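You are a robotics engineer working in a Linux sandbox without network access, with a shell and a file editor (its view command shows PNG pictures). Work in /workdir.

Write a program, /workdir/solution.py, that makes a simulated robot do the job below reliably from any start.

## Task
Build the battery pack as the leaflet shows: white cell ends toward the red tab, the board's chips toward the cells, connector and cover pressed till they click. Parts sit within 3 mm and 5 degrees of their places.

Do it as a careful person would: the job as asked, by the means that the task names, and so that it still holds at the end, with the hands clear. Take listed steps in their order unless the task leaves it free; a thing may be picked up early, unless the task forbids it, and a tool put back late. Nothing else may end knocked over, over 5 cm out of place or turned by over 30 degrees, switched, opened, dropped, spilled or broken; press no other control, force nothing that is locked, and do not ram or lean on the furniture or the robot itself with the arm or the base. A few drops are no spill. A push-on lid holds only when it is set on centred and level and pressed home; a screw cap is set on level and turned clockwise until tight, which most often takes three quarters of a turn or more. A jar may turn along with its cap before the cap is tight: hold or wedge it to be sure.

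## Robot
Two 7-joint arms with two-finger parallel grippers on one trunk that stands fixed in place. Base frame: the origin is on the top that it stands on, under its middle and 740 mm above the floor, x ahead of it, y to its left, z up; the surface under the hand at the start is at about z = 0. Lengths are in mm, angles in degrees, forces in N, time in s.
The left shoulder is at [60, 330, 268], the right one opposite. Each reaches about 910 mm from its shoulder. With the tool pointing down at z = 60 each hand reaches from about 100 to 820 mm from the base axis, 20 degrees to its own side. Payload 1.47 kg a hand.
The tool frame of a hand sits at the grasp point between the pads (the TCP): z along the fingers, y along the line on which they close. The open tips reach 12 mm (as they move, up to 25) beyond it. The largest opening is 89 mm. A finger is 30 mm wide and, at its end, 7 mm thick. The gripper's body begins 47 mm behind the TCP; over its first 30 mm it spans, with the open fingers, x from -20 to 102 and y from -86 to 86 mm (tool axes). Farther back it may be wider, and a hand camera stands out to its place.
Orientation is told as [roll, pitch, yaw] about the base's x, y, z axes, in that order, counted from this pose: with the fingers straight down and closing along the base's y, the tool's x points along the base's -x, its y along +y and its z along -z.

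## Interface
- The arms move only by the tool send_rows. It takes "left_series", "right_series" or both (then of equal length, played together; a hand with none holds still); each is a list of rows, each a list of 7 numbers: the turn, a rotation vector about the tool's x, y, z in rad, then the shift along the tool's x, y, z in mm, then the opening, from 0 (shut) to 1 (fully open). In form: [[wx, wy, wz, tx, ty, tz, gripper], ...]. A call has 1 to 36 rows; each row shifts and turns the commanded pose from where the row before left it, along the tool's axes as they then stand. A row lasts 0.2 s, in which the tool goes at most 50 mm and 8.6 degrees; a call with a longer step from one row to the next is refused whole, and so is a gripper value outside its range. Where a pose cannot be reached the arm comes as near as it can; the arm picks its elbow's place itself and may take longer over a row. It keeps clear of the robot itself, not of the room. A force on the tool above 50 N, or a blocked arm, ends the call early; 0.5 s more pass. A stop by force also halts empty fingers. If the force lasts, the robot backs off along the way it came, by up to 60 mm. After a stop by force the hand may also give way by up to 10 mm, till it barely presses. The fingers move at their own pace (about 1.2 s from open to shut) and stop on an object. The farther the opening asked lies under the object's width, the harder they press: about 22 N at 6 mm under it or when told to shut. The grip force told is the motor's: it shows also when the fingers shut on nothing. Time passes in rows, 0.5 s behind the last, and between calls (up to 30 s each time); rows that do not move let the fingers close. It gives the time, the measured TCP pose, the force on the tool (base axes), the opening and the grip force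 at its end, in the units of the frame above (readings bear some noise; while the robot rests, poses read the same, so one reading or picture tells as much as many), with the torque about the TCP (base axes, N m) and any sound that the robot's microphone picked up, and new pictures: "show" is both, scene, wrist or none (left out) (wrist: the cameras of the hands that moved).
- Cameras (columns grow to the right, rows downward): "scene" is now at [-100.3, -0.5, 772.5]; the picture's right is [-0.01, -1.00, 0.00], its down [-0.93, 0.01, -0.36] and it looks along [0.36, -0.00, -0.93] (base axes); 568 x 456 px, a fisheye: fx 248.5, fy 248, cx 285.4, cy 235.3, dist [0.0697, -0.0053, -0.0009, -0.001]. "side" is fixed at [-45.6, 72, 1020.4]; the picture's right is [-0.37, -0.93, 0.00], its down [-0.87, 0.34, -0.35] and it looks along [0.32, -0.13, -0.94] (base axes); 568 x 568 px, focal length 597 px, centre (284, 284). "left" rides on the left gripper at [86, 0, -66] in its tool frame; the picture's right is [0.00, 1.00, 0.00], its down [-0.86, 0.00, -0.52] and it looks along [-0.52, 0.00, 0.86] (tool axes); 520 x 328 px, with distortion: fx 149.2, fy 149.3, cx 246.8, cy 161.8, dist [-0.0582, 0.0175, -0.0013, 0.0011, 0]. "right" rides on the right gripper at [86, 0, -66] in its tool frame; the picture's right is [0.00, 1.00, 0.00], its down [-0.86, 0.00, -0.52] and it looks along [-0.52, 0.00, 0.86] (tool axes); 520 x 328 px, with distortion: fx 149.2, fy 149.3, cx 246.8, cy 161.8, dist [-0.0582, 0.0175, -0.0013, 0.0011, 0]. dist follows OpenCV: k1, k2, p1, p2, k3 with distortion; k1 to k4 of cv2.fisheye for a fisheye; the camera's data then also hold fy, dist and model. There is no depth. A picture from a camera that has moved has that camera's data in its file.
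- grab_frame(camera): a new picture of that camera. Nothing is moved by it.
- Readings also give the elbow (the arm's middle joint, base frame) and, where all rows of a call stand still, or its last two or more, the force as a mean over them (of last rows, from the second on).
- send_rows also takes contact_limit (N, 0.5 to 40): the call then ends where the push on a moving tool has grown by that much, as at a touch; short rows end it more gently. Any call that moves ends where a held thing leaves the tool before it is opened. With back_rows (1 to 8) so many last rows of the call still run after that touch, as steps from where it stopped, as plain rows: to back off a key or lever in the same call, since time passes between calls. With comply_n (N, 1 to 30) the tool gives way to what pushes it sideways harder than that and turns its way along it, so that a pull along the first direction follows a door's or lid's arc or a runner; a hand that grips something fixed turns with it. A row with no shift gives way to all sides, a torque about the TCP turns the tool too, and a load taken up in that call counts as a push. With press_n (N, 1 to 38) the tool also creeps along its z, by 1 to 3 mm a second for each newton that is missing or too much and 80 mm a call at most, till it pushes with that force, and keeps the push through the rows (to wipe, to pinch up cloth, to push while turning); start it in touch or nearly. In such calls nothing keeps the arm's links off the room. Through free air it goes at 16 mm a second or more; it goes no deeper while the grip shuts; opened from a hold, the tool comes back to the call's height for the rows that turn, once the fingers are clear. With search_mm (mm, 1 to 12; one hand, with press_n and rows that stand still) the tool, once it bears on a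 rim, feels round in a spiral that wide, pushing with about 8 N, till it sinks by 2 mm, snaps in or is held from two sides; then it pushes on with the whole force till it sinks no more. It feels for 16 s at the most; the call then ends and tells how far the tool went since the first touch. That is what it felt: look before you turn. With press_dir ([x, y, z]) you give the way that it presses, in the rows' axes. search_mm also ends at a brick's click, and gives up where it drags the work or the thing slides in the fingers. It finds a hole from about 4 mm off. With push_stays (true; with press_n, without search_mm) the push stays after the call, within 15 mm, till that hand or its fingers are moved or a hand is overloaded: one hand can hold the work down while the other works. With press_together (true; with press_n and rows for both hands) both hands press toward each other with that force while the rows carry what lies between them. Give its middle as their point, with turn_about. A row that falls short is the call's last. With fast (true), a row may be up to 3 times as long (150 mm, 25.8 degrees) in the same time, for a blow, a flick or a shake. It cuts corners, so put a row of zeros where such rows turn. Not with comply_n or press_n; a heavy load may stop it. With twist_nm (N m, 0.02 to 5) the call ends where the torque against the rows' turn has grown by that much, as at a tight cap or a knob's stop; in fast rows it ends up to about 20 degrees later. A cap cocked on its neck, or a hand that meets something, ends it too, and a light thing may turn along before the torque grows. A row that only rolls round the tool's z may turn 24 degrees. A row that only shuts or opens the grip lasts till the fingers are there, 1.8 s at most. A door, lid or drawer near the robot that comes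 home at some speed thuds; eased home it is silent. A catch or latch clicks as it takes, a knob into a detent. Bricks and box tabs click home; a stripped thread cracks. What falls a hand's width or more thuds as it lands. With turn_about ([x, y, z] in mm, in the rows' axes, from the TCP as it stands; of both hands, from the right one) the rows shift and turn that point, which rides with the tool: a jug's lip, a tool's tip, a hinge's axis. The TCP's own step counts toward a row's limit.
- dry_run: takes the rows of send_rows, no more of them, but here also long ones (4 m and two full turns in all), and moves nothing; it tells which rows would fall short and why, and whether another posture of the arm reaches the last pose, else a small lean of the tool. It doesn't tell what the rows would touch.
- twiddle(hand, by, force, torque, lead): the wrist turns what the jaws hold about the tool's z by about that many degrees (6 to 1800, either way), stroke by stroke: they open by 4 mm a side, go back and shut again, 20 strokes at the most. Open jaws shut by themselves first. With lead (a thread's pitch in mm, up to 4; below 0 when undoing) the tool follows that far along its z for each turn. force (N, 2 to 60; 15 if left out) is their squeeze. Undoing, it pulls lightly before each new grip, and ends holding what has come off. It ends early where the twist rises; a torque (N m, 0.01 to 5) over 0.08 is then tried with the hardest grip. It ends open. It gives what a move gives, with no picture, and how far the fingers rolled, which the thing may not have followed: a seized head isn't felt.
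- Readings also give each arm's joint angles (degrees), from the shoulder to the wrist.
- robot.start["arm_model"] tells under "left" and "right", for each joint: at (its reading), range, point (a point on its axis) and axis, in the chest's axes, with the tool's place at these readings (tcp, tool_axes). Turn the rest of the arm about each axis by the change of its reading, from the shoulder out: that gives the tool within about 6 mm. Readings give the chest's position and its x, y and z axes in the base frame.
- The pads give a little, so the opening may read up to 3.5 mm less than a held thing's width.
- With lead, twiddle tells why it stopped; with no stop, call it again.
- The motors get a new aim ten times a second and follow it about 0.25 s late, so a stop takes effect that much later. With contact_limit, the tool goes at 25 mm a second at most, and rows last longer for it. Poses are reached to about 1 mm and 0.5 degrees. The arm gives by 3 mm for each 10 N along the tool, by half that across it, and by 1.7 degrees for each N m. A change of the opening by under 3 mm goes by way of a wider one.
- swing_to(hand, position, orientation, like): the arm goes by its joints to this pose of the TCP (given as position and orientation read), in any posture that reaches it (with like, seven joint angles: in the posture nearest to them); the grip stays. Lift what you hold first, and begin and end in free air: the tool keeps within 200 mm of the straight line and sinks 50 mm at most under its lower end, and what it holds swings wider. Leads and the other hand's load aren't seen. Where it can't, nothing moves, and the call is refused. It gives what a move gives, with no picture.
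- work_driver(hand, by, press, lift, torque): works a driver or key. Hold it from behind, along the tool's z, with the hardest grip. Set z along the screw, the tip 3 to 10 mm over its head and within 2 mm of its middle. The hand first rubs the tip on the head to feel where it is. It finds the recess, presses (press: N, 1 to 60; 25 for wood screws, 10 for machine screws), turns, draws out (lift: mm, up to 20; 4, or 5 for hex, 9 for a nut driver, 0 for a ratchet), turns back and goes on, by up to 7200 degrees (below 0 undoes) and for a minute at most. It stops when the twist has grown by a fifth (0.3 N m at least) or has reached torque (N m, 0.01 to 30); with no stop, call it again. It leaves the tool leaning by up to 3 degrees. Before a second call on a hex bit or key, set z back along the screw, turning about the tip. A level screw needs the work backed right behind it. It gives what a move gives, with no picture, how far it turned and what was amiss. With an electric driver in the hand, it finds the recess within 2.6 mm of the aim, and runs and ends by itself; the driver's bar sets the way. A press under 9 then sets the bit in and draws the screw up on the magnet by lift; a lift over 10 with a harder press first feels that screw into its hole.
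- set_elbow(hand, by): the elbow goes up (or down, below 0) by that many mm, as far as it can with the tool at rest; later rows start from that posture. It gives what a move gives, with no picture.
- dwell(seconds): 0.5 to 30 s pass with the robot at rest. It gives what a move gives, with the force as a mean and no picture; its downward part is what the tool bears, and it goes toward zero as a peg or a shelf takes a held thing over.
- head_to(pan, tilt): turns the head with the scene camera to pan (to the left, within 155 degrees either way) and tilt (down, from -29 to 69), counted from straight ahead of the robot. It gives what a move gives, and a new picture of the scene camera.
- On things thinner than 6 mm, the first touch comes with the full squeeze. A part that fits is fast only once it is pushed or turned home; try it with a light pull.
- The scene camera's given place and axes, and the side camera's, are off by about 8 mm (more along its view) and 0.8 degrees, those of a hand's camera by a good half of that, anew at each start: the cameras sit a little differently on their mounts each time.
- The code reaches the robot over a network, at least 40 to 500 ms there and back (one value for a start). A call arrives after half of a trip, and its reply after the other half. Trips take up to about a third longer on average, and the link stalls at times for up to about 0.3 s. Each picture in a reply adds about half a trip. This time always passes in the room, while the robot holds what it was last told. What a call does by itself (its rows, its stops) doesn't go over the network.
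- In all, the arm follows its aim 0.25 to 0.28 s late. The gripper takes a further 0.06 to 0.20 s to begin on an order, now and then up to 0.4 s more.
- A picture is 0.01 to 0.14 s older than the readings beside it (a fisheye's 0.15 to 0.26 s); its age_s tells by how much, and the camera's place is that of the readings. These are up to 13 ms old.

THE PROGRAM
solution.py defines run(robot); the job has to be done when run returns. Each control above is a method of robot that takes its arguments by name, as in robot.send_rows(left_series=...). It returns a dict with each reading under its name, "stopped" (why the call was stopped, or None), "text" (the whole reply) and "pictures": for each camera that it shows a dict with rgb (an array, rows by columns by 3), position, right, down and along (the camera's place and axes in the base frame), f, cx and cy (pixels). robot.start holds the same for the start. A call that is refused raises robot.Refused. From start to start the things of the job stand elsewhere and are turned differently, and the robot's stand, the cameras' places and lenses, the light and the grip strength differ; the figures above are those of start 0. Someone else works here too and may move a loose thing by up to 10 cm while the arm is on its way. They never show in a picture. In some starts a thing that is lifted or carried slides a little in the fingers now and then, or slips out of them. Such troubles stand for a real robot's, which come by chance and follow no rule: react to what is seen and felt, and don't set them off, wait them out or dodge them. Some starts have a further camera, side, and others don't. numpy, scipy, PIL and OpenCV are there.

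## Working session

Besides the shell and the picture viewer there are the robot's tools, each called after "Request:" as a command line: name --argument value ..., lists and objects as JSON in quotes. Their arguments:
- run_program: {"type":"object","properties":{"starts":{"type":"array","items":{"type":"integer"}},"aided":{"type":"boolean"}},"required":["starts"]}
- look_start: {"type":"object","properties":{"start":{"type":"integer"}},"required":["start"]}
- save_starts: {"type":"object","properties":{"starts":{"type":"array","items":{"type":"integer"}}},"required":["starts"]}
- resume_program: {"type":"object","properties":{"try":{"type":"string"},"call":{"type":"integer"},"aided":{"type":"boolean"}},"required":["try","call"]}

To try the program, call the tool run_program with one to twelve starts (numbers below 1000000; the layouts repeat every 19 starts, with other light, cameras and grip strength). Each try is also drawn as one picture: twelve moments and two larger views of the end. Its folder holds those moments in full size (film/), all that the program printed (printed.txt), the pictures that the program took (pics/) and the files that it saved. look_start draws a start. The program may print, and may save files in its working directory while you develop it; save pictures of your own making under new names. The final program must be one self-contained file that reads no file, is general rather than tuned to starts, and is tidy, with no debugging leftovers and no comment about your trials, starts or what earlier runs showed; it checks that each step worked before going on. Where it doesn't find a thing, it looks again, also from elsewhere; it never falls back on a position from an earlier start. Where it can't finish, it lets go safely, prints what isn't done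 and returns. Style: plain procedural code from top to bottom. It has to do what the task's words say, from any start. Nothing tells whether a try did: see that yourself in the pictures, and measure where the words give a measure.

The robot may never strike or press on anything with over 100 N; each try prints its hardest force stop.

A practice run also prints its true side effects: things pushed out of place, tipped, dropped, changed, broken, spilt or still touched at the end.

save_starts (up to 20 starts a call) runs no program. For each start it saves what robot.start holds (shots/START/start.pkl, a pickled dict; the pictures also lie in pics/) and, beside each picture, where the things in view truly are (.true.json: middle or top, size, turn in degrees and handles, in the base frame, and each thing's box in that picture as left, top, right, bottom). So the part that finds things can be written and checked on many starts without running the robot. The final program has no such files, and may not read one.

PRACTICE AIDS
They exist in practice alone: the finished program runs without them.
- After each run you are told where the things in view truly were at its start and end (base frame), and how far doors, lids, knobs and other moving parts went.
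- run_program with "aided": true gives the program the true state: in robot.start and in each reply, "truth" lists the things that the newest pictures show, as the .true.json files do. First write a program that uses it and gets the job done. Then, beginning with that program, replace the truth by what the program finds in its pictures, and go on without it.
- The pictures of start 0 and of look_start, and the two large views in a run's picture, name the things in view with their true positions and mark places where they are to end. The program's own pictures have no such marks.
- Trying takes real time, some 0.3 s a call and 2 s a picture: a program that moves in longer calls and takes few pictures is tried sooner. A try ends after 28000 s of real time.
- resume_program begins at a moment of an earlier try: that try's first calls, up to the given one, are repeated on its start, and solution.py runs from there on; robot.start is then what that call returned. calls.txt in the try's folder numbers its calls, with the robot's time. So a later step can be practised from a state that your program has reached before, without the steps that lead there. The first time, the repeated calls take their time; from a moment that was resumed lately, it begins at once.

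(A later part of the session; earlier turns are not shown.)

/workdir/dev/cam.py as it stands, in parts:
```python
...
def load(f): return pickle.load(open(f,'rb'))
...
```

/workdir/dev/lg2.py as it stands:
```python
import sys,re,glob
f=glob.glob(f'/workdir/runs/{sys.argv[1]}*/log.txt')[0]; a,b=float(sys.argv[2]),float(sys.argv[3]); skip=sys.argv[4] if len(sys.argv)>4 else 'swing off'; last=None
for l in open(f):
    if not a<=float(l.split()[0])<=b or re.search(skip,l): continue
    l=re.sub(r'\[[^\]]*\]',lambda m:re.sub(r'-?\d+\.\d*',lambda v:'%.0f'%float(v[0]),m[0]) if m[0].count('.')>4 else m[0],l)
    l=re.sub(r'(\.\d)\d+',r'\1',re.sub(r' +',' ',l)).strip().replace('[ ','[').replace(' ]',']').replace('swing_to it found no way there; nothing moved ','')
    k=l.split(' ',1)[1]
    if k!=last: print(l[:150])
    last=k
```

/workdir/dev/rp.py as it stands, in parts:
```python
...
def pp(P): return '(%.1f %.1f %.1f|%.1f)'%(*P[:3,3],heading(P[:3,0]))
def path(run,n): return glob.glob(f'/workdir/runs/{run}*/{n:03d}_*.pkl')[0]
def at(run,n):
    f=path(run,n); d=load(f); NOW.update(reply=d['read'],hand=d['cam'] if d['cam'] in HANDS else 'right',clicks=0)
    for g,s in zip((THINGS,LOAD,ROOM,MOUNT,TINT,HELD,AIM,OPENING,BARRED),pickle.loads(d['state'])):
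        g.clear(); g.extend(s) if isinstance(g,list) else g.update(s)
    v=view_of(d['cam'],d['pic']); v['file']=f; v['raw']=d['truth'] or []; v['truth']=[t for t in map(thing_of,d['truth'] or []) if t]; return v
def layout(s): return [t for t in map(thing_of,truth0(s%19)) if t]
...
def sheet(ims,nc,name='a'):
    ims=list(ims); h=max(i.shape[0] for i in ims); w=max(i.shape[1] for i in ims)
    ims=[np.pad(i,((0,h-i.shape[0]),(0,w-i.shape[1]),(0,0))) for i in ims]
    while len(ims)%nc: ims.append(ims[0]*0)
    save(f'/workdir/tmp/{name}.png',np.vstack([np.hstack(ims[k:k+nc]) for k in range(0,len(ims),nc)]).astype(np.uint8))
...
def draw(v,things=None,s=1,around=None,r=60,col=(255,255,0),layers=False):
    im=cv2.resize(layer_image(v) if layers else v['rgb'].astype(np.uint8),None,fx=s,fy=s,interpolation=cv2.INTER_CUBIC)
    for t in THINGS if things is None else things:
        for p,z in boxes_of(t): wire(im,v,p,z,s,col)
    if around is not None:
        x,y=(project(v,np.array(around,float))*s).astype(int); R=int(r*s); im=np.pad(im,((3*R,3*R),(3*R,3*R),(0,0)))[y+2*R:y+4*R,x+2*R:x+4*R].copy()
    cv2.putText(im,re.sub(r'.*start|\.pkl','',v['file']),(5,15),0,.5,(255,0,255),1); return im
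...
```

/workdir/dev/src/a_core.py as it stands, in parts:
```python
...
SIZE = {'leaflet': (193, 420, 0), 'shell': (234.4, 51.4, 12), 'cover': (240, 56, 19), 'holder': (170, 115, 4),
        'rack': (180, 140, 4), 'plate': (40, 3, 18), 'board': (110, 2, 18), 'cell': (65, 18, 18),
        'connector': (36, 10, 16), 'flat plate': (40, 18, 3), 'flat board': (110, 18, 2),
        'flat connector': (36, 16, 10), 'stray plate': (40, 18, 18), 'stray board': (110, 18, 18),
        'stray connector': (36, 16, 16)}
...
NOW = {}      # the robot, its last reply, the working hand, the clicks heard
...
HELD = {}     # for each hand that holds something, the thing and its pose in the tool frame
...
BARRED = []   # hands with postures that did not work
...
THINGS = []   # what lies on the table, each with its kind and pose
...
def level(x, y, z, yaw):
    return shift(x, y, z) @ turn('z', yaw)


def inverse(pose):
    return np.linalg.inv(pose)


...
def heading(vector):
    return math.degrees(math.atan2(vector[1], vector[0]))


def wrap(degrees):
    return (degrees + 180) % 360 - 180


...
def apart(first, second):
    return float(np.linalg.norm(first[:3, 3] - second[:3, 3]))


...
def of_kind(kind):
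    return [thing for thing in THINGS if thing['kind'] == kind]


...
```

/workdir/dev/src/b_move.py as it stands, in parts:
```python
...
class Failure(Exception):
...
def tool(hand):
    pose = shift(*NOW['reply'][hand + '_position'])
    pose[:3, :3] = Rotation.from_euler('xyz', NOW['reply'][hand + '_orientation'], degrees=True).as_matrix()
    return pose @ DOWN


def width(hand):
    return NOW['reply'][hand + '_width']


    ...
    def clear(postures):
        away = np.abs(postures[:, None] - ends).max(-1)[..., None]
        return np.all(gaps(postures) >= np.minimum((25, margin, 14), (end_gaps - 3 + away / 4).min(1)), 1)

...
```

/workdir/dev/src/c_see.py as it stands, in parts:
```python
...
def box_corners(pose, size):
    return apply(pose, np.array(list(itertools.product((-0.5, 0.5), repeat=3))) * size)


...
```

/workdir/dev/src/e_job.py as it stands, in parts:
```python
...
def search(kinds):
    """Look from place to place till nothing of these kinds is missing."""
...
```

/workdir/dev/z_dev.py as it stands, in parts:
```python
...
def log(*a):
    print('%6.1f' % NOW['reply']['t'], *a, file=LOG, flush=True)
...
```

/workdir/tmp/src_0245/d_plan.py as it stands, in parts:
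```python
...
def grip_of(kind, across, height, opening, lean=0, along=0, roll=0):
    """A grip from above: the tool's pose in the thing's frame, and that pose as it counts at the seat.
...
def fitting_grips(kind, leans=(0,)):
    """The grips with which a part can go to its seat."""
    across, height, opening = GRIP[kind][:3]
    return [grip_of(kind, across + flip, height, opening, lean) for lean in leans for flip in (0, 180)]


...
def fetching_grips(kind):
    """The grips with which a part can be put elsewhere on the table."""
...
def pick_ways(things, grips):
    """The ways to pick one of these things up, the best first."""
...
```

View /workdir/tmp/a.png

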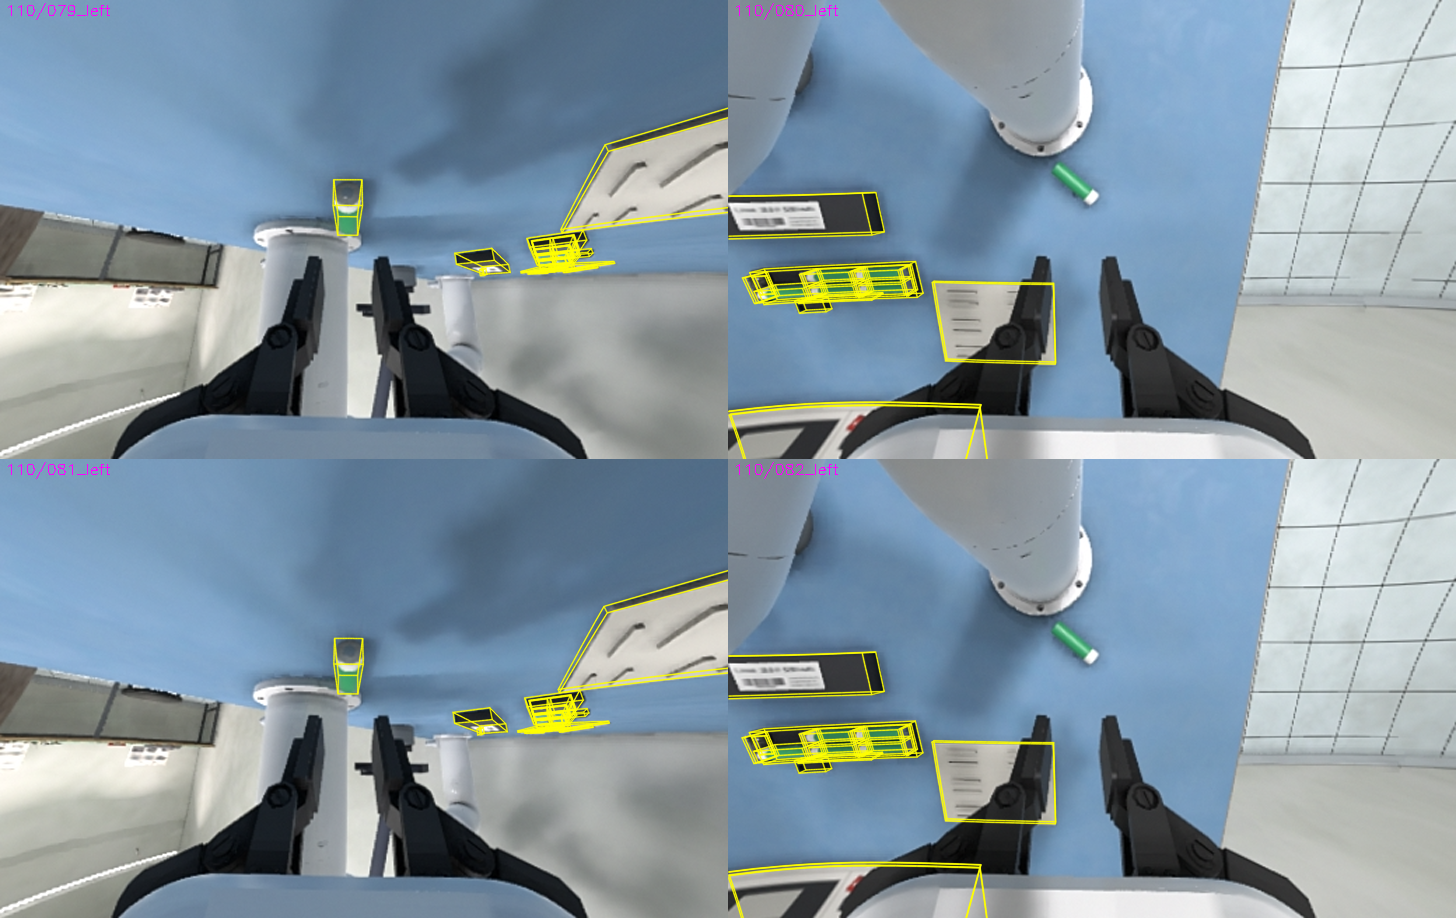

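```bash
cd /workdir/dev; export OMP_NUM_THREADS=1; python3 lg2.py 029_start111 555 700 "press |lower|heard" | cut -c1-220 | head -60; grep -n "connector" /workdir/runs/029_start111/log.txt | head -12 | cut -c1-200
```

```text
564.3 fit #75 connector (235.5 -346.8 8.0|62.7) d (0.0 0.3 0.0|-0.2) [100] 12
564.3 reach_down connector (235.5 -346.8 8.0|62.7)
572.0 SETBACK the connector is not where it was last seen #75
574.6 retrieve connector (235.5 -346.8 8.0|62.7)
583.4 strays #76 (139.6 -360.9 5.0|48.0)
583.4 inspect connector (139.6 -360.9 5.0|48.0) -> []
583.4 lift_off connector (139.6 -360.9 5.0|48.0) False
583.4 REFUSED [-22 -92 7 171 7 101 -20] [-2 -66 -0 167 -1 80 -48]
586.2 REFUSED [-22 -92 7 171 7 101 -20] [-10 -79 2 169 2 90 -33]
587.9 move err 16.4 d 36 [-10 -79 2 169 2 90 -33] [-15 -87 5 170 5 96 -25]
587.9 SETBACK the right arm finds no way #76
587.9 no travel right [-15 -87 5 170 5 96 -25] [-22 -92 7 171 7 101 -20] [167 13 186 166 1 185]
587.9 strays #76
590.6 strays #77
597.4 strays #78 (145.9 -360.1 5.0|48.0)
597.4 inspect connector (145.9 -360.1 5.0|48.0) -> []
597.4 lift_off connector (142.9 -357.5 5.0|48.0) False
603.9 strays #79
610.3 strays #80 (145.9 -360.1 5.0|48.0)
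610.3 inspect connector (145.9 -360.1 5.0|48.0) -> []
610.3 lift_off connector (145.9 -360.1 5.0|48.0) False
616.2 strays #81 (141.7 -359.4 5.0|48.0) (342.1 -81.3 17.0|0.0) (349.8 -8.0 17.0|0.0)
616.2 inspect connector (141.7 -359.4 5.0|48.0) -> []
616.2 lift_off connector (141.7 -359.4 5.0|48.0) False
616.2 lift_off connector (342.1 -81.3 17.0|0.0) False
621.4 strays #82
624.9 strays #83 (145.2 -350.2 5.0|48.0)
624.9 inspect connector (145.2 -350.2 5.0|48.0) -> []
624.9 lift_off connector (145.2 -350.2 5.0|48.0) False
629.3 strays #84
633.9 strays #85 (145.5 -365.5 5.0|60.0)
633.9 inspect connector (145.5 -365.5 5.0|60.0) -> []
633.9 lift_off connector (145.5 -365.5 5.0|60.0) False
639.6 strays #86 (349.3 -8.6 17.0|0.0) (355.1 62.8 17.0|0.0) (341.6 -81.9 17.0|0.0)
639.6 lift_off connector (349.3 -8.6 17.0|0.0) False
639.6 lift_off connector (355.1 62.8 17.0|0.0) False
647.7 strays #87 (350.3 -9.2 17.0|0.0) (356.1 66.0 17.0|0.0) (361.9 131.6 17.0|0.0)
647.7 lift_off connector (350.3 -9.2 17.0|0.0) False
647.7 lift_off connector (356.1 66.0 17.0|0.0) False
652.9 strays #88 (347.7 -6.5 17.0|0.0) (355.4 66.8 17.0|0.0)
652.9 lift_off connector (347.7 -6.5 17.0|0.0) False
652.9 lift_off connector (355.4 66.8 17.0|0.0) False
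659.0 strays #89
663.2 strays #90
670.8 strays #91
677.8 strays #92 (145.9 -360.1 5.0|48.0)
677.8 inspect connector (145.9 -360.1 5.0|48.0) -> []
677.8 lift_off connector (148.9 -362.8 5.0|48.0) False
683.5 strays #93 (349.8 -8.0 17.0|0.0) (141.7 -359.4 5.0|48.0) (342.1 -83.3 17.0|0.0)
683.5 lift_off connector (349.8 -12.0 17.0|0.0) False
683.5 inspect connector (141.7 -359.4 5.0|48.0) -> []
683.5 lift_off connector (144.6 -362.0 5.0|48.0) False
688.3 strays #94
691.8 strays #95
699.6 strays #96 (145.9 -360.1 5.0|48.0)
699.6 inspect connector (145.9 -360.1 5.0|48.0) -> []
699.6 lift_off connector (140.7 -355.5 5.0|48.0) False
23:  97.7     fit #22 connector (235.6 -347.0 8.0|61.9) d (-19.9 0.5 0.0|1.9) [89] 13
24:  97.7     fit #22 connector (232.8 93.4 8.0|108.3) d (-9.8 4.4 0.0|0.3) [0] 0
25:  97.7     fit #22 connector (339.4 -109.2 8.0|-8.3) d (-4.6 2.8 0.0|-8.3) [0] 0
26: 105.7     fit #23 connector (235.8 -347.0 8.0|63.0) d (0.0 -2.0 0.0|3.0) [100] 31
201: 553.3 pick connector left cost 9.5 grip 0.0 (235.8 -347.0 8.0|63.0) [ 67.4  59.1  16.5  53.2 -15.1  69.4 -35.6]
202: 564.3     fit #75 connector (235.5 -346.8 8.0|62.7) d (0.0 0.3 0.0|-0.2) [100] 12
203: 564.3 reach_down connector (235.5 -346.8 8.0|62.7)
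205: 572.0 SETBACK the connector is not where it was last seen #75
206: 574.6 retrieve connector (235.5 -346.8 8.0|62.7)
208: 583.4 inspect connector (139.6 -360.9 5.0|48.0) -> []
209: 583.4 lift_off connector (139.6 -360.9 5.0|48.0) False
218: 597.4 inspect connector (145.9 -360.1 5.0|48.0) -> []
```

```bash
cd /workdir/dev; export OMP_NUM_THREADS=1; python3 lg2.py 029_start112 330 440 "xxx" | cut -c1-220 | head -70
```

```text
334.0 lower z 47.2 of 42.6 True
335.5 press 5 N -> z 46.6 F [0.3, -0.8, 4.7]
336.9 press_home plate -1.0 True
337.7 fill DONE 4 plate
339.2 swing off 4.3 [53 -8 -0 154 -0 34 51] [49 -8 4 154 2 34 50] None
339.9 fit #51 cover (410.0 34.7 9.5|91.1) d (-1.2 0.1 0.0|0.1) [86] 13
339.9 fit #51 shell (312.1 55.7 6.0|-91.7) d (-3.2 -0.8 0.0|0.2) [78] 19
339.9 fit #51 shell (312.1 55.8 6.0|-91.7) d (-0.0 -0.0 0.0|-0.0) [79] 25
339.9 pick board left cost 0.0 grip 0.0 (263.3 -247.3 13.0|-118.9) [71 37 -0 91 0 52 -48]
345.2 fit #52 holder (228.4 -227.8 2.0|-118.8) d (-0.2 0.1 0.0|0.1) [98] 93
345.2 fit #52 holder (228.4 -227.8 2.0|-118.8) d (-0.0 -0.0 0.0|0.0) [98] 93
345.2 reach_down board (263.5 -247.1 13.0|-118.8)
349.0 lower z 34.9 of 36.0 False
355.3 fit #53 cover (410.0 30.1 9.5|90.9) d (-4.6 0.1 0.0|-0.2) [92] 0
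355.3 fit #53 shell (312.6 55.7 6.0|-91.7) d (0.1 0.4 0.0|-0.0) [64 89] 42
355.3 fit #53 shell (312.8 55.5 6.0|-91.8) d (0.1 0.3 0.0|-0.1) [92] 28
360.1 lower z 42.5 of 29.0 True
361.7 press 6 N -> z 42.8 F [-0.4, 0.5, 5.8]
364.9 lower z 41.1 of 29.0 True
366.5 press 6 N -> z 37.5 F [-1.4, 2.3, 5.6]
371.8 lower z 51.0 of 40.5 True
373.4 press 5 N -> z 50.5 F [0.7, 1.8, 4.6]
374.9 press 14 N -> z 50.3 F [-1.4, 3.6, 12.2]
376.1 press_home board 4.8 False
379.4 lower z 34.0 of 34.8 False
382.1 SETBACK the board is not where it was last seen #53
387.0 swing off 3.7 [43 3 0 141 -0 36 -139] [39 3 4 141 -0 36 -139] None
387.7 fit #54 cover (410.3 35.5 9.5|91.0) d (0.8 -0.4 0.0|-0.1) [81] 78
387.7 fit #54 shell (310.3 56.0 6.0|-91.6) d (-0.4 -2.5 0.0|0.3) [79] 21
387.7 fit #54 shell (310.3 56.0 6.0|-91.6) d (-0.0 -0.0 0.0|-0.0) [79] 20
387.7 retrieve board (333.8 54.7 14.5|-92.0)
390.4 strays #55 (334.3 50.8 13.0|-92.0)
390.4 lift_off board (334.3 50.8 13.0|-92.0) False
394.3 strays #56 (345.5 50.6 1.0|-92.0)
400.4 inspect board (345.5 50.6 1.0|-92.0) -> []
405.2 swing off 70.3 [108 1 -67 143 -15 47 -40] [38 0 3 143 -16 48 -39] None
405.2 reach_down stray board (345.5 50.6 9.8|-92.0)
408.9 lower z 29.0 of 27.8 False
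413.5 lift_off board (345.5 50.6 1.0|-92.0) False
415.6 strays #58 (331.8 51.3 13.0|-92.0)
415.6 lift_off board (335.8 51.1 13.0|-92.0) False
419.5 strays #59 (334.5 51.3 13.0|-92.0)
419.5 lift_off board (338.5 51.1 13.0|-92.0) False
425.0 strays #60 (331.8 51.3 13.0|-92.0)
425.0 lift_off board (331.8 51.3 13.0|-92.0) False
429.0 strays #61 (334.5 49.3 13.0|-92.0)
429.0 lift_off board (334.5 49.3 13.0|-92.0) False
433.1 strays #62 (331.8 52.8 13.0|-92.0)
433.1 lift_off board (331.8 52.8 13.0|-92.0) False
439.6 strays #63 (330.9 50.1 13.0|-92.0)
439.6 lift_off board (330.9 50.1 13.0|-92.0) False
```

```bash
cd /workdir/dev; export OMP_NUM_THREADS=1; cat > ex20.py <<'E'
from rp import *
ims=[]
for n in (51,53,54,55):
    v=at('029_start112',n); print(n,[(t['kind'],pp(t['pose'])) for t in THINGS if t['kind'] in('shell',)],[(t['kind'],pp(t['pose'])) for t in v['truth'] if t['kind'] in('shell','board','plate')], pp(tool('left')),width('left'))
    ims.append(draw(v,things=[],s=4,around=(330,55,10),r=85))
sheet(ims,2)
E
python3 ex20.py; grep -n "" /workdir/runs/029_start112/calls.txt | awk '{ if ($0 ~ /t=3[5-8][0-9]/ || $0 ~ / 3[5-8][0-9]\.[0-9]/) print substr($0,1,170) }' | head -40
```

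```text
51 [('shell', '(312.8 52.5 6.0|-91.9)')] [('shell', '(312.1 55.9 6.0|-92.0)'), ('plate', '(309.0 19.0 12.0|-2.0)'), ('plate', '(312.0 93.0 12.0|178.0)'), ('plate', '(314.0 166.0 12.0|-2.0)'), ('plate', '(307.0 -55.0 12.0|-2.0)'), ('board', '(263.0 -247.0 13.0|-119.0)')] (268.2 53.9 78.4|-1.9) 0.0
53 [('shell', '(312.1 55.8 6.0|-91.7)')] [('shell', '(312.1 55.9 6.0|-92.0)'), ('plate', '(309.0 19.0 12.0|-2.0)'), ('plate', '(312.0 93.0 12.0|178.0)'), ('plate', '(314.0 166.0 12.0|-2.0)'), ('plate', '(307.0 -55.0 12.0|-2.0)'), ('board', '(334.0 54.0 57.0|-92.0)')] (334.0 55.2 78.1|-91.8) 2.0
54 [('shell', '(312.8 55.5 6.0|-91.8)')] [('shell', '(310.1 55.9 6.0|-92.0)'), ('plate', '(306.0 19.0 12.0|-2.0)'), ('plate', '(309.0 92.0 12.0|178.0)'), ('plate', '(312.0 166.0 12.0|-2.0)'), ('plate', '(305.0 -55.0 12.0|-1.0)'), ('board', '(332.0 53.0 17.0|-92.0)')] (357.7 53.8 78.1|178.0) 11.7
55 [('shell', '(310.3 56.0 6.0|-91.6)')] [('shell', '(310.1 55.9 6.0|-92.0)'), ('plate', '(306.0 19.0 12.0|-2.0)'), ('plate', '(309.0 92.0 12.0|178.0)'), ('plate', '(312.0 166.0 12.0|-2.0)'), ('plate', '(305.0 -55.0 12.0|-1.0)'), ('board', '(332.0 53.0 17.0|-92.0)')] (328.9 56.1 189.5|179.9) 11.7
220:220 350.4 s send_rows
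221:221 351.6 s send_rows
222:222 352.5 s send_rows
223:223 354.6 s swing_to
224:224 355.3 s send_rows
225:225 356.7 s send_rows
226:226 357.7 s send_rows
227:227 358.6 s send_rows
228:228 360.1 s send_rows
229:229 361.7 s send_rows
230:230 362.4 s send_rows
231:231 363.2 s send_rows
232:232 364.9 s send_rows
233:233 366.5 s send_rows
234:234 368.2 s send_rows
235:235 369.1 s send_rows
236:236 370.3 s send_rows
237:237 371.8 s send_rows
238:238 373.4 s send_rows
239:239 374.9 s send_rows
240:240 376.1 s send_rows
241:241 377.3 s send_rows
242:242 379.4 s send_rows
243:243 380.6 s send_rows
244:244 382.1 s send_rows
245:245 383.2 s send_rows
246:246 384.2 s send_rows
247:247 387.0 s swing_to
248:248 387.7 s send_rows
249:249 389.6 s swing_to
```

View /workdir/tmp/a.png

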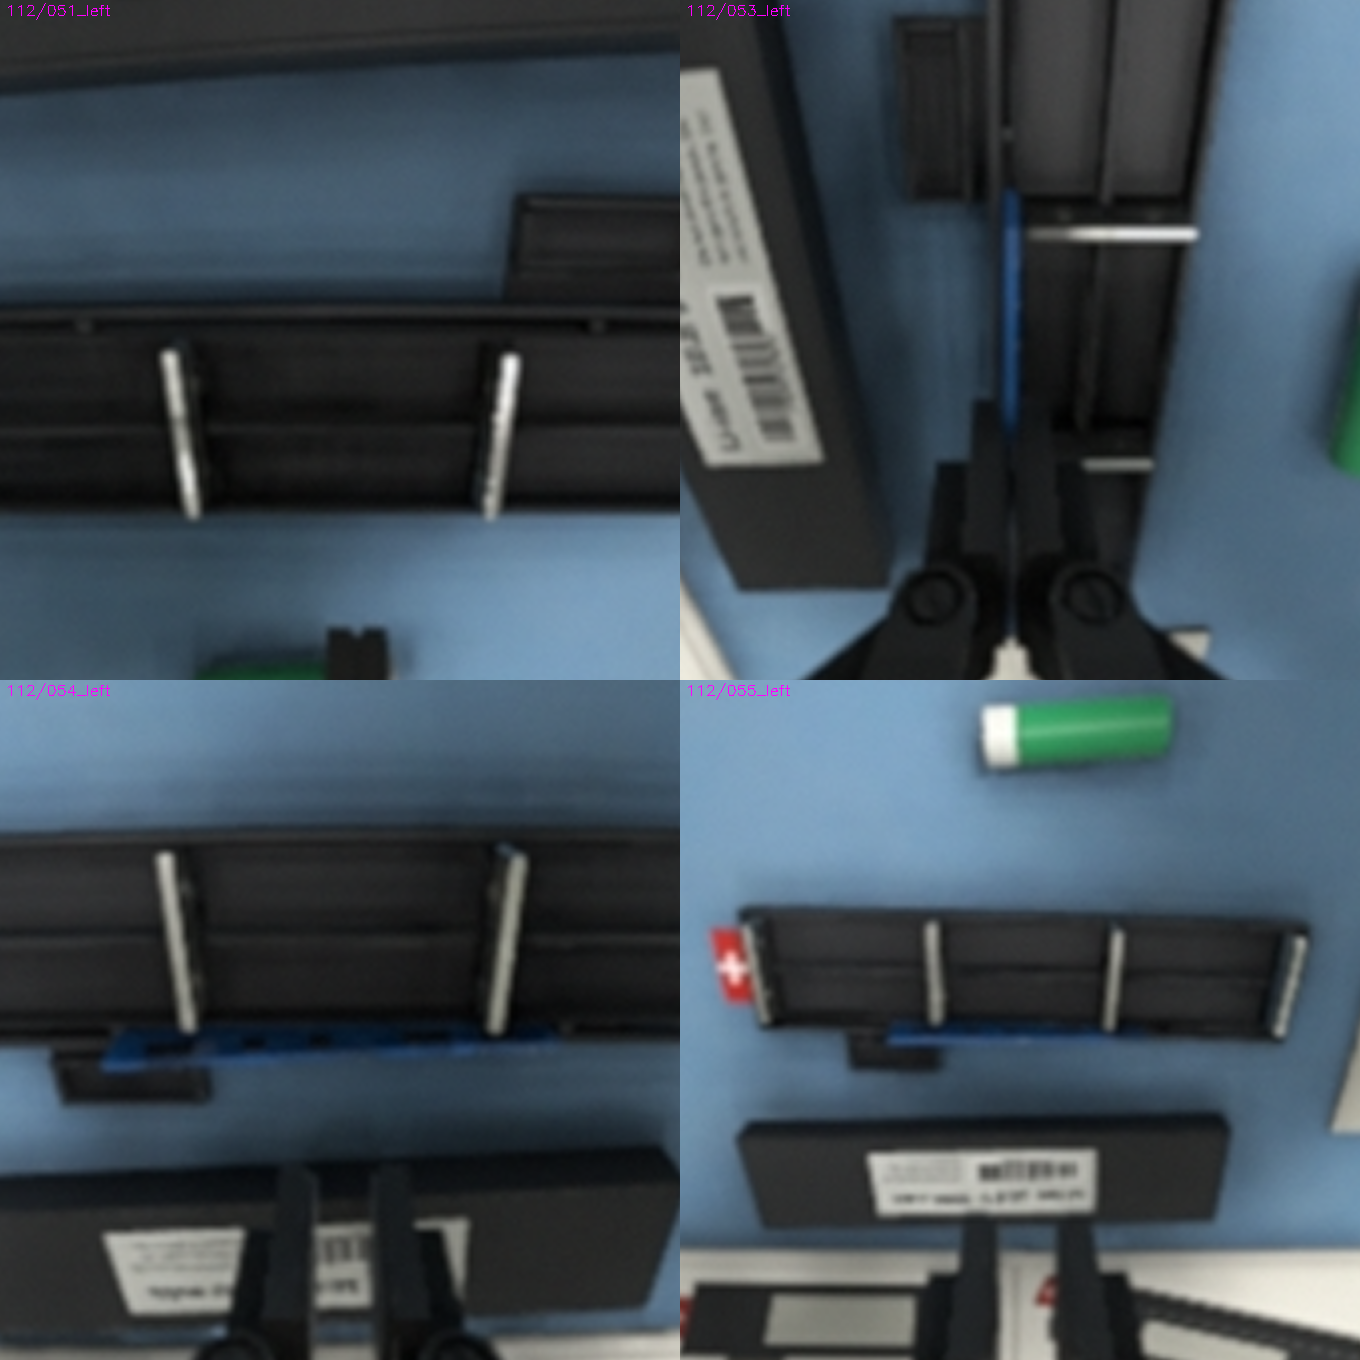

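```bash
cd /workdir/dev; export OMP_NUM_THREADS=1; cat > ex21.py <<'E'
import glob,re,collections
for kind in ('board','plate','connector','cover'):
    out=[]
    for f in sorted(glob.glob('/workdir/runs/0[12][0-9]_start*/log.txt')):
        L=open(f).read().split('\n'); zs=[]
        for i,l in enumerate(L):
            if 'fit #' in l: zs=[]
            m=re.search(r'press (\d+) N -> z ([\d.]+)',l)
            if m: zs.append(m[1]+':'+m[2])
            m=re.search(r'press_home (\w+) (\S+) (\w+)',l)
            if m and m[1]==kind:
                n=sum(z.startswith({'cover':'18:'}.get(kind,'6:')) for z in zs)-(kind=='connector')
                out.append((f.split('/')[-2],n,m[2],m[3],zs))
    print(kind,len(out),collections.Counter((o[1],o[3]) for o in out))
    for o in out:
        if o[1]>1 or o[3]!='True': print('   ',*o[:4],' '.join(o[4])[:120])
E
python3 ex21.py; cat > ex22.py <<'E'
from rp import *
for f in sorted(glob.glob('/workdir/runs/0[12][0-9]_start*/[0-9]*_[lr]*.pkl')):
    if f.split('/')[-2]<'016': continue
    d=load(f)
    if not d['truth'] or not d['held']: continue
    h,(k,P)=next(iter(d['held'].items()))
    if k!='board': continue
    NOW['reply']=d['read']; T=tool(h)
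    for t in map(thing_of,d['truth']):
        if t and t['kind']=='board': print(f.split('/')[-2][:12],pp(inverse(T@P)@t['pose']),end='; ')
E
python3 ex22.py
```

```text
board 27 Counter({(1, 'True'): 20, (2, 'True'): 3, (4, 'True'): 1, (3, 'True'): 1, (2, 'False'): 1, (13, 'True'): 1})
    016_start63 2 -0.3 True 6:40.3 6:36.2 5:45.1
    017_start103 4 -0.1 True 6:45.1 6:45.9 6:41.9 6:37.1 5:45.3
    017_start91 2 -0.3 True 6:43.5 6:36.3 5:45.1
    029_start110 3 -0.5 True 6:44.0 6:43.2 6:38.7 5:45.0
    029_start112 2 4.8 False 6:42.8 6:37.5 5:50.5 14:50.3
    029_start114 13 -0.4 True 6:42.9 6:44.0 6:43.3 6:44.0 6:44.0 6:44.1 6:43.7 6:43.8 6:42.8 6:43.6 6:43.4 6:44.0 6:37.2 5:45.1
    029_start127 2 -0.7 True 6:43.3 6:36.4 5:44.8
plate 123 Counter({(1, 'True'): 93, (5, 'True'): 8, (2, 'True'): 8, (3, 'True'): 5, (4, 'True'): 4, (1, 'False'): 4, (6, 'False'): 1})
    015_start22 6 6.5 False 6:40.1 6:40.4 6:40.8 6:40.3 6:40.1 6:39.6 5:51.9
    015_start22 5 -0.5 True 6:43.5 6:43.5 6:43.2 6:43.4 6:36.1 5:44.9
    016_start61 3 -0.2 True 6:43.5 6:40.0 6:36.2 5:45.2
    016_start70 3 -0.2 True 6:40.0 6:41.2 6:36.4 5:45.2
    017_start103 2 -0.3 True 6:42.0 6:36.7 5:45.1
    017_start103 5 -0.3 True 6:44.0 6:44.0 6:44.0 6:44.1 6:36.4 5:45.1
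    017_start83 4 -0.3 True 6:43.3 6:43.1 6:40.4 6:36.2 5:45.1
    017_start83 4 -0.2 True 6:44.4 6:44.2 6:44.4 6:36.4 5:45.2
    017_start88 5 -0.3 True 6:41.1 6:41.4 6:44.3 6:44.4 6:36.3 5:45.1
    017_start89 3 -0.1 True 6:40.6 6:40.5 6:36.5 5:45.3
    017_start91 2 -0.3 True 6:44.2 6:36.3 5:45.1
    017_start91 3 -0.2 True 6:43.9 6:41.0 6:36.5 5:45.2
    017_start93 2 -0.5 True 6:40.4 6:36.5 5:44.9
    017_start93 3 -0.6 True 6:40.8 6:40.8 6:36.4 5:44.8
    017_start94 2 -0.4 True 6:43.9 6:37.4 5:45.0
    019_start102 5 -0.6 True 6:47.5 6:47.6 6:47.5 6:47.4 6:39.0 5:48.5
    019_start96 4 -0.4 True 6:43.6 6:43.3 6:43.4 6:37.2 5:45.0
    026_start106 1 7.3 False 6:37.8 5:52.7
    026_start106 1 6.8 False 6:36.6 5:52.2
    026_start106 1 7.4 False 6:37.6 5:52.8
    026_start106 1 7.3 False 6:37.1 5:52.8
    027_start106 2 -0.3 True 6:40.4 6:36.5 5:45.1
    028_start100 4 -0.5 True 6:42.9 6:43.1 6:42.6 6:36.6 5:45.0
    028_start107 2 -0.5 True 6:43.3 6:36.5 5:45.0
    028_start109 2 -0.4 True 6:43.6 6:36.5 5:45.1
    028_start109 5 -0.2 True 6:43.4 6:43.4 6:43.1 6:43.1 6:36.3 5:45.2
    029_start112 5 -0.3 True 6:43.5 6:43.5 6:43.6 6:43.4 6:36.3 5:45.1
    029_start112 5 -1.0 True 6:45.8 6:45.9 6:45.9 6:45.7 6:37.8 5:46.6
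    029_start114 5 -0.5 True 6:47.3 6:47.3 6:47.1 6:47.4 6:38.3 5:47.2
    029_start127 2 -0.3 True 6:40.1 6:36.4 5:45.1
connector 21 Counter({(1, 'True'): 9, (5, 'True'): 5, (11, 'True'): 3, (2, 'True'): 2, (3, 'True'): 1, (7, 'True'): 1})
    016_start59 2 0.0 True 6:39.3 6:36.4 6:43.4
    016_start60 3 0.0 True 6:40.6 6:40.0 6:36.2 6:43.4
    017_start103 7 0.1 True 6:41.1 6:41.4 6:41.2 6:41.4 6:41.1 6:41.1 6:37.6 6:43.5
    017_start89 5 -0.1 True 6:40.4 6:40.5 6:40.5 6:40.2 6:37.3 6:43.3
    017_start90 5 -0.1 True 6:40.1 6:40.3 6:40.3 6:40.2 6:37.5 6:43.3
    019_start102 5 -0.0 True 6:40.5 6:40.8 6:40.6 6:40.8 6:37.3 6:43.4
    027_start106 2 0.1 True 6:40.6 6:37.0 6:43.5
    028_start100 5 -0.0 True 6:40.6 6:40.9 6:40.6 6:40.5 6:35.9 6:43.4
    028_start109 11 -0.1 True 6:40.9 6:40.9 6:40.9 6:40.9 6:40.8 6:41.0 6:40.8 6:40.8 6:40.7 6:41.0 6:36.9 6:43.4
    029_start114 5 -0.1 True 6:40.9 6:40.8 6:40.6 6:40.9 6:37.5 6:43.5
    029_start127 11 -0.1 True 6:40.1 6:39.9 6:40.3 6:40.3 6:40.3 6:40.2 6:40.0 6:40.2 6:40.0 6:40.2 6:37.2 6:43.4
    029_start180 11 0.0 True 6:40.5 6:40.2 6:40.3 6:40.6 6:39.5 6:40.5 6:39.5 6:40.4 6:40.4 6:40.3 6:37.4 6:43.4
cover 22 Counter({(1, 'True'): 19, (2, 'True'): 2, (5, 'True'): 1})
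    017_start94 2 -0.4 True 18:39.3 18:33.9 6:49.0
    019_start102 2 -0.2 True 18:39.8 18:33.9 6:49.2
    019_start106 5 -0.3 True 18:35.4 18:35.5 18:39.0 18:34.9 18:32.5 6:49.3
027_start106 (-1.3 0.4 -0.1|-0.2); 028_start100 (-1.7 -0.5 1.5|0.2); 028_start107 (0.2 -0.3 0.4|-0.3); 028_start109 (-0.4 0.5 0.4|-0.2); 029_start110 (-0.2 -0.2 -0.3|-0.2); 029_start111 (-0.7 -0.5 0.3|-0.1); 029_start112 (1.2 0.0 1.9|-0.2); 029_start114 (0.2 0.1 -0.0|-0.5); 029_start127 (0.0 -0.4 -0.1|0.4); 029_start180 (-0.4 -0.4 -0.3|0.1); 
```

```bash
cd /workdir/dev; export OMP_NUM_THREADS=1; cat > ex22.py <<'E'
from rp import *
R={}
for dd in sorted(glob.glob('/workdir/runs/02[89]_start*')):
  L=open(dd+'/log.txt').read().split('\n')
  for f in sorted(glob.glob(dd+'/[0-9]*_[lr]*.pkl')):
    d=load(f)
    if not d['truth'] or not d['held']: continue
    h,(k,P)=next(iter(d['held'].items()))
    if k not in('plate','board','connector'): continue
    n=int(os.path.basename(f)[:3]); NOW['reply']=d['read']; T=tool(h)
    ii=[i for i,l in enumerate(L) if 'fit #%d shell'%n in l]
    if not ii or 'lower' not in ''.join(L[ii[-1]+1:ii[-1]+3]): continue
    cnt=0
    for l in L[ii[-1]+1:]:
        if 'press_home' in l or 'fit' in l: break
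        cnt+='press 6' in l
    cnt-=k=='connector'
    x,y,z,yaw=map(float,re.search(r'shell \((\S+) (\S+) (\S+)\|(\S+)\)',L[ii[-1]]).groups())
    tr=[t for t in map(thing_of,d['truth']) if t]
    p=min((t for t in tr if t['kind']==k),key=lambda t:apart(t['pose'],T@P),default=None); S=[t for t in tr if t['kind']=='shell']
    if not p or not S or apart(p['pose'],T@P)>8: continue
    e=T[:3,:3].T@(p['pose'][:3,3]-(T@P)[:3,3]); s=T[:3,:3].T@(level(x,y,z,yaw)[:3,3]-S[0]['pose'][:3,3])
    tilt=np.degrees(np.arccos(-T[2,2]))
    R.setdefault(k,[]).append([*e,*s[:2],cnt])
    print(dd[-12:],n,k[:5],h[0],'hand',e,'shell',s[:2],'sum',e[:2]+s[:2],'tilt %.0f'%tilt,'rel %.0f'%wrap(heading(T[:3,0])-yaw),cnt)
for k in R: print(k,np.round(np.mean(R[k],0),2).tolist(),np.round(np.std(R[k],0),2).tolist())
E
python3 ex22.py
```

```text
028_start100 30 plate l hand [ 0.4  0.1 -0.1] shell [-0.4 -0.2] sum [-0. -0.] tilt 0 rel -90 1
028_start100 33 plate l hand [-0.6  0.2  0.1] shell [-0.7 -0.1] sum [-1.3  0.2] tilt 0 rel -90 1
028_start100 36 plate l hand [-0.3  0.3 -1.3] shell [ 0.9 -0.7] sum [ 0.6 -0.3] tilt 0 rel 90 1
028_start100 39 plate l hand [-0.9  0.2 -1.1] shell [-0.5 -0.2] sum [-1.5  0. ] tilt 0 rel -90 4
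028_start100 42 board l hand [-1.7  0.5 -1.5] shell [-0.1 -0.5] sum [-1.9 -0. ] tilt 0 rel 0 1
028_start100 76 conne r hand [ 0.1 -0.3  0.1] shell [0.9 0.3] sum [ 1.  -0.1] tilt 0 rel -180 5
028_start107 49 plate l hand [ 0.4  0.1 -1. ] shell [-0.1 -0.3] sum [ 0.3 -0.3] tilt 0 rel -90 1
028_start107 52 plate l hand [-0.3 -0.2 -0.4] shell [ 0.3 -0.1] sum [ 0.  -0.4] tilt 0 rel -90 1
028_start107 55 plate l hand [-0.9  0.3 -0.3] shell [ 0.4 -0.1] sum [-0.5  0.2] tilt 0 rel -90 2
028_start107 58 plate l hand [ 0.4 -0.3 -0.2] shell [ 0.2 -0.1] sum [ 0.7 -0.4] tilt 0 rel -90 1
028_start107 61 board l hand [ 0.2  0.3 -0.4] shell [ 0.4 -0.4] sum [ 0.6 -0.1] tilt 0 rel -0 1
028_start107 95 conne r hand [ 0.5 -0.3  0.7] shell [0.9 0.3] sum [1.5 0. ] tilt 0 rel 0 1
028_start109 31 plate l hand [0.4 0.3 0.2] shell [0.5 0.2] sum [0.9 0.5] tilt 0 rel 90 1
028_start109 34 plate l hand [ 0.2  0.3 -1.1] shell [ 1.2 -0.3] sum [1.4 0. ] tilt 0 rel 90 2
028_start109 37 plate l hand [-0.8  0.5 -0.4] shell [-0.1 -0.5] sum [-0.9 -0. ] tilt 0 rel -90 1
028_start109 40 plate l hand [ 1.6 -0.3 -0.8] shell [0.3 0.7] sum [1.9 0.4] tilt 0 rel 90 5
028_start109 43 board l hand [-0.4 -0.5 -0.4] shell [ 0.7 -0.8] sum [ 0.3 -1.3] tilt 0 rel 0 1
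028_start109 78 conne l hand [-0.   0.4 -0.1] shell [ 0.6 -1.9] sum [ 0.6 -1.5] tilt 0 rel 1 11
029_start110 40 plate l hand [-0.6  0.4 -0.6] shell [0.1 0. ] sum [-0.5  0.4] tilt 0 rel 90 1
029_start110 43 plate l hand [ 0.6 -0.5 -0.9] shell [0.5 1.1] sum [1.1 0.7] tilt 0 rel 90 1
029_start110 46 plate l hand [-1.5 -0.2 -0.9] shell [-0.   0.8] sum [-1.5  0.6] tilt 0 rel 90 1
029_start110 49 plate r hand [ 0.2  0.3 -1.3] shell [-0.3 -0.2] sum [-0.1  0.1] tilt 10 rel 90 1
029_start110 52 board r hand [ 0.2 -0.2  0.3] shell [-0.4 -0.1] sum [-0.2 -0.3] tilt 0 rel 180 3
029_start111 31 plate l hand [ 0.3  0.5 -0.9] shell [ 0.7 -0.3] sum [1.  0.2] tilt 0 rel 90 1
029_start111 34 plate l hand [-0.3 -0.2  1.2] shell [0.2 0.4] sum [-0.1  0.2] tilt 0 rel 90 1
029_start111 37 plate l hand [0.3 0.2 0.2] shell [-0.1 -0.7] sum [ 0.2 -0.5] tilt 0 rel -90 1
029_start111 40 plate r hand [ 0.2  0.2 -0.2] shell [-0.4  0. ] sum [-0.1  0.3] tilt 0 rel -90 1
029_start111 43 board r hand [ 0.7 -0.5 -0.3] shell [-0.3 -0. ] sum [ 0.3 -0.5] tilt 0 rel -180 1
029_start112 41 plate l hand [0.2 0.6 1. ] shell [-0.   0.4] sum [0.2 0.9] tilt 0 rel 90 1
029_start112 44 plate l hand [ 0.4  0.3 -0.9] shell [0.6 0.5] sum [1.  0.8] tilt 0 rel 90 1
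029_start112 47 plate l hand [ 0.3  0.  -0.5] shell [ 0.7 -0. ] sum [ 1. -0.] tilt 0 rel 90 5
029_start112 50 plate l hand [ 1.3 -0.3 -0.8] shell [0.7 0.4] sum [2.  0.1] tilt 10 rel 90 5
029_start112 53 board l hand [ 1.2 -0.  -1.9] shell [ 0.4 -0.7] sum [ 1.6 -0.7] tilt 0 rel 0 2
029_start114 30 plate r hand [0.7 0.2 0.3] shell [-0.2  0.2] sum [0.6 0.4] tilt 0 rel 90 1
029_start114 33 plate r hand [-0.1 -0.3  0.1] shell [ 0.1 -0.4] sum [ 0.1 -0.7] tilt 10 rel 90 1
029_start114 36 plate r hand [ 1.8 -0.1  0.3] shell [ 0.7 -0.1] sum [ 2.6 -0.3] tilt 10 rel 90 5
029_start114 39 plate r hand [-2.1  0.5 -0.5] shell [1.1 0.7] sum [-1.   1.2] tilt 0 rel 90 1
029_start114 42 board r hand [-0.2  0.1  0. ] shell [-0.3  0.7] sum [-0.5  0.7] tilt 0 rel 180 13
029_start114 77 conne l hand [ 0.9 -0.1  0.3] shell [ 1.1 -0.2] sum [ 2.  -0.3] tilt 0 rel 0 5
029_start127 31 plate r hand [ 1.9  0.1 -1. ] shell [-0.6  0.5] sum [1.3 0.6] tilt 0 rel -90 2
029_start127 34 plate r hand [-0.4 -0.2  0.2] shell [0.4 0.3] sum [0.1 0.1] tilt 0 rel 90 1
029_start127 37 plate r hand [ 0.1 -0.1 -0.4] shell [0.4 0.6] sum [0.5 0.5] tilt 0 rel 90 1
029_start127 40 plate l hand [-0.8  0.  -0.1] shell [-0.2  0.1] sum [-1.   0.2] tilt 0 rel 90 1
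029_start127 43 board l hand [0.  0.4 0.1] shell [ 0.9 -0.3] sum [0.9 0.1] tilt 0 rel -0 2
029_start127 78 conne l hand [ 0.6 -0.  -0.8] shell [ 0.2 -1.7] sum [ 0.8 -1.7] tilt 0 rel 1 11
029_start180 31 plate l hand [0.2 0.2 1. ] shell [-0.1  0.2] sum [0.1 0.4] tilt 0 rel 90 1
029_start180 34 plate l hand [ 0.6  0.5 -0.4] shell [-0.1 -0.1] sum [0.5 0.4] tilt 0 rel -90 1
029_start180 37 plate l hand [ 0.1  0.2 -0.1] shell [ 0.1 -0.7] sum [ 0.2 -0.5] tilt 0 rel -90 1
029_start180 40 plate l hand [0.  0.1 0.7] shell [0.  0.4] sum [0.  0.5] tilt 0 rel 90 1
029_start180 43 board l hand [-0.4  0.4  0.3] shell [ 1.  -0.2] sum [0.6 0.2] tilt 0 rel 0 1
029_start180 77 conne r hand [ 1.3  0.1 -0.5] shell [-0.2 -1.6] sum [ 1.1 -1.5] tilt 0 rel 1 11
plate [0.09, 0.11, -0.3, 0.17, 0.07, 1.61] [0.81, 0.27, 0.64, 0.46, 0.44, 1.32]
board [-0.06, 0.05, -0.42, 0.25, -0.26, 2.78] [0.77, 0.36, 0.74, 0.52, 0.42, 3.68]
connector [0.56, -0.05, -0.05, 0.6, -0.79, 7.33] [0.45, 0.25, 0.5, 0.45, 0.94, 3.9]
```

```bash
cd /workdir/dev; export OMP_NUM_THREADS=1; nproc; cat layouts.py; cat > ex23.py <<'E'
from rp import *
for dd in sorted(glob.glob('/workdir/runs/02[89]_start*')):
    s=int(dd.split('start')[1]); L0=layout(s); seen=set()
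    for f in sorted(glob.glob(dd+'/[0-9]*_*.pkl')):
        d=load(f)
        for t in map(thing_of,d['truth'] or []):
            if not t or t['kind'] in('plate','board') or t['pose'][2,3]>{'cell':9.5,'connector':8.5,'cover':10}.get(t['kind'],7): continue
            c=[o for o in L0 if o['kind']==t['kind']]
            if not c: continue
            o=min(c,key=lambda o:apart(o['pose'],t['pose'])); e=apart(o['pose'],t['pose'])
            if e>25 and t['kind'] not in seen: seen.add(t['kind']); print(s,s%19,os.path.basename(f)[:3],t['kind'],pp(o['pose']),pp(t['pose']),'%.0f'%e)
E
python3 ex23.py
```

```text
1
import json,glob,numpy as np,cv2,pickle
def truth(s):
    T={}
    for f in sorted(glob.glob(f'/workdir/shots/{s}/pics/*.true.json')):
        for o in json.load(open(f))['things']: T[(o['name'],tuple(o['centre']))]=o
    return list(T.values())
if __name__=='__main__':
    ims=[]
    for s in range(19):
        im=np.full((250,400,3),255,np.uint8); k=0.3
        P=lambda x,y:(int(200-y*k),int(235-x*k))
        for o in truth(s):
            c=np.array(o['centre'][:2]); a=np.radians(o['yaw']); u=np.array([np.cos(a),np.sin(a)]); v=np.array([-u[1],u[0]]); L,W=o['size'][:2]
            col={'battery shell':(0,0,0),'battery cell':(0,160,0),'battery cover':(200,0,0),'connector block':(0,0,255),'leaflet':(150,150,150)}.get(o['name'],(0,140,200))
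            cv2.polylines(im,[np.array([P(*(c+i*L/2*u+j*W/2*v)) for i,j in((1,1),(1,-1),(-1,-1),(-1,1))])],True,col,1)
            if o['name'] in('battery shell','battery cell','battery cover'): cv2.circle(im,P(*(c+L/2*u)),2,(0,0,255),-1)
        for x,y,r in((0,0,50),(60,330,62),(60,-330,62)): cv2.circle(im,P(x,y),int(r*k),(100,100,100),1)
        for y in (330,-330): cv2.circle(im,P(60,y),int(241*k),(220,220,220),1)
        cv2.putText(im,str(s),(5,20),0,.7,(0,0,0),2); cv2.rectangle(im,(0,0),(399,249),(0,0,0)); ims.append(im)
        print(s,len(truth(s)),sorted(set(o['name'] for o in truth(s))-{'battery shell','battery cell','battery cover','connector block','leaflet','contact plate','protection board','slotted plate holder'}))
    ims.append(ims[0]*0)
    cv2.imwrite('../tmp/a.png',np.vstack([np.hstack(ims[i:i+4]) for i in range(0,20,4)]))
107 12 014 shell (166.6 63.9 6.0|75.0) (180.6 40.9 6.0|75.0) 27
107 12 089 cell (306.0 129.0 9.0|-126.0) (319.0 81.0 9.0|-104.0) 50
95 0 015 shell (140.7 -155.0 6.0|6.0) (201.3 -162.4 6.0|-39.0) 61
110 15 007 shell (290.0 -34.7 6.0|-84.0) (302.2 23.7 6.0|-86.0) 60
111 16 076 connector (236.0 -347.0 8.0|-117.0) (145.0 -359.0 8.0|-133.0) 92
112 17 008 shell (312.0 23.7 6.0|-91.0) (312.0 54.7 6.0|-91.0) 31
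114 0 008 shell (140.7 -155.0 6.0|6.0) (198.3 -158.4 6.0|-39.0) 58
114 0 071 cell (539.0 158.0 9.0|167.0) (480.0 281.0 9.0|123.0) 136
127 13 066 cell (519.0 379.0 9.0|-35.0) (479.0 399.0 9.0|34.0) 45
180 9 075 connector (479.0 -363.0 8.0|159.0) (533.0 -320.0 8.0|173.0) 69
```

```bash
cd /workdir/dev; export OMP_NUM_THREADS=1; cat > ex24.py <<'E'
from rp import *
v=at('029_start111',76); THINGS[:]=of_kind('leaflet'); BARRED.clear(); HELD.clear()
def grips(kind):
    g=fitting_grips(kind,(0,20,-20,40,-40,55,-55))
    g+=[grip_of(kind,a,23,52,l) for a in(90,-90) for l in (0,20,-20,40,-40,55,-55)]
    return g
for kind,G in (('connector',fetching_grips('connector')),('connector',grips('connector')),('cell',fetching_grips('cell'))):
  print(kind,len(G)); t0=time.time()
  for b in (-60,-10,40,90):
    row=[]
    for r in (85,100,120):
      s=''
      for yaw in (0,45,90,135):
        P=level(60+r*math.cos(math.radians(b)),-330+r*math.sin(math.radians(b)),SIZE[kind][2]/2,b+yaw)
        if np.hypot(*(box_corners(P,SIZE[kind])[:,:2]-(60,-330)).T).min()<68: s+='   .'; continue
        w=pick_ways([{'kind':kind,'pose':P}],G); s+=' %3.0f'%w[0]['cost']+w[0]['hand'][0] if w else '   X'
      row.append('%-22s'%s)
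    print('%4d'%b,'|'.join(row))
  print(time.time()-t0)
E
python3 ex24.py
```

```text
connector 20
 -60    .   X  17r   X     |  13r  18r  11r   X   |   X   8r   X  10r    
 -10    .   X  16l   X     |  10r  12l   9r  18r  |   5r   8l   5r   8r  
  40    .   X  12l   X     |   9l  14l   8l  12l  |   4l   8r   4l   7l  
  90    .   X  15l   X     |  10r  14l   9r  12l  |  10r   8r  10r   7l  
2.3226301670074463
connector 28
 -60    .  20r   X   X     |   X  15r   X  16r    |  14r   8r  14r  10r  
 -10    .  19l  12r  24r   |   8r  13l   8r  15r  |   5r   7l   5r   8r  
  40    .  21r  12r  20r   |   8r  15r   8r  13l  |   5l   8r   5l   7l  
  90    .  20r  15r  20r   |  13l  15r  12l  13l  |  13l  10l  13l   8l  
5.6529340744018555
cell 136
 -60    .   .  16r   .     |  15r  10r  11r   X   |  11r   9r  14r  13r  
 -10    .   .  16r   .     |   7r  10l  10r  10r  |   5r   7l   5r   9r  
  40    .   .  11l   .     |   7l  10r   7l   9l  |   5l   9r   4l   6l  
  90    .   .  16r   .     |  13l  10r  10l  10r  |  10r  10l   9r   8l  
15.843021154403687
```

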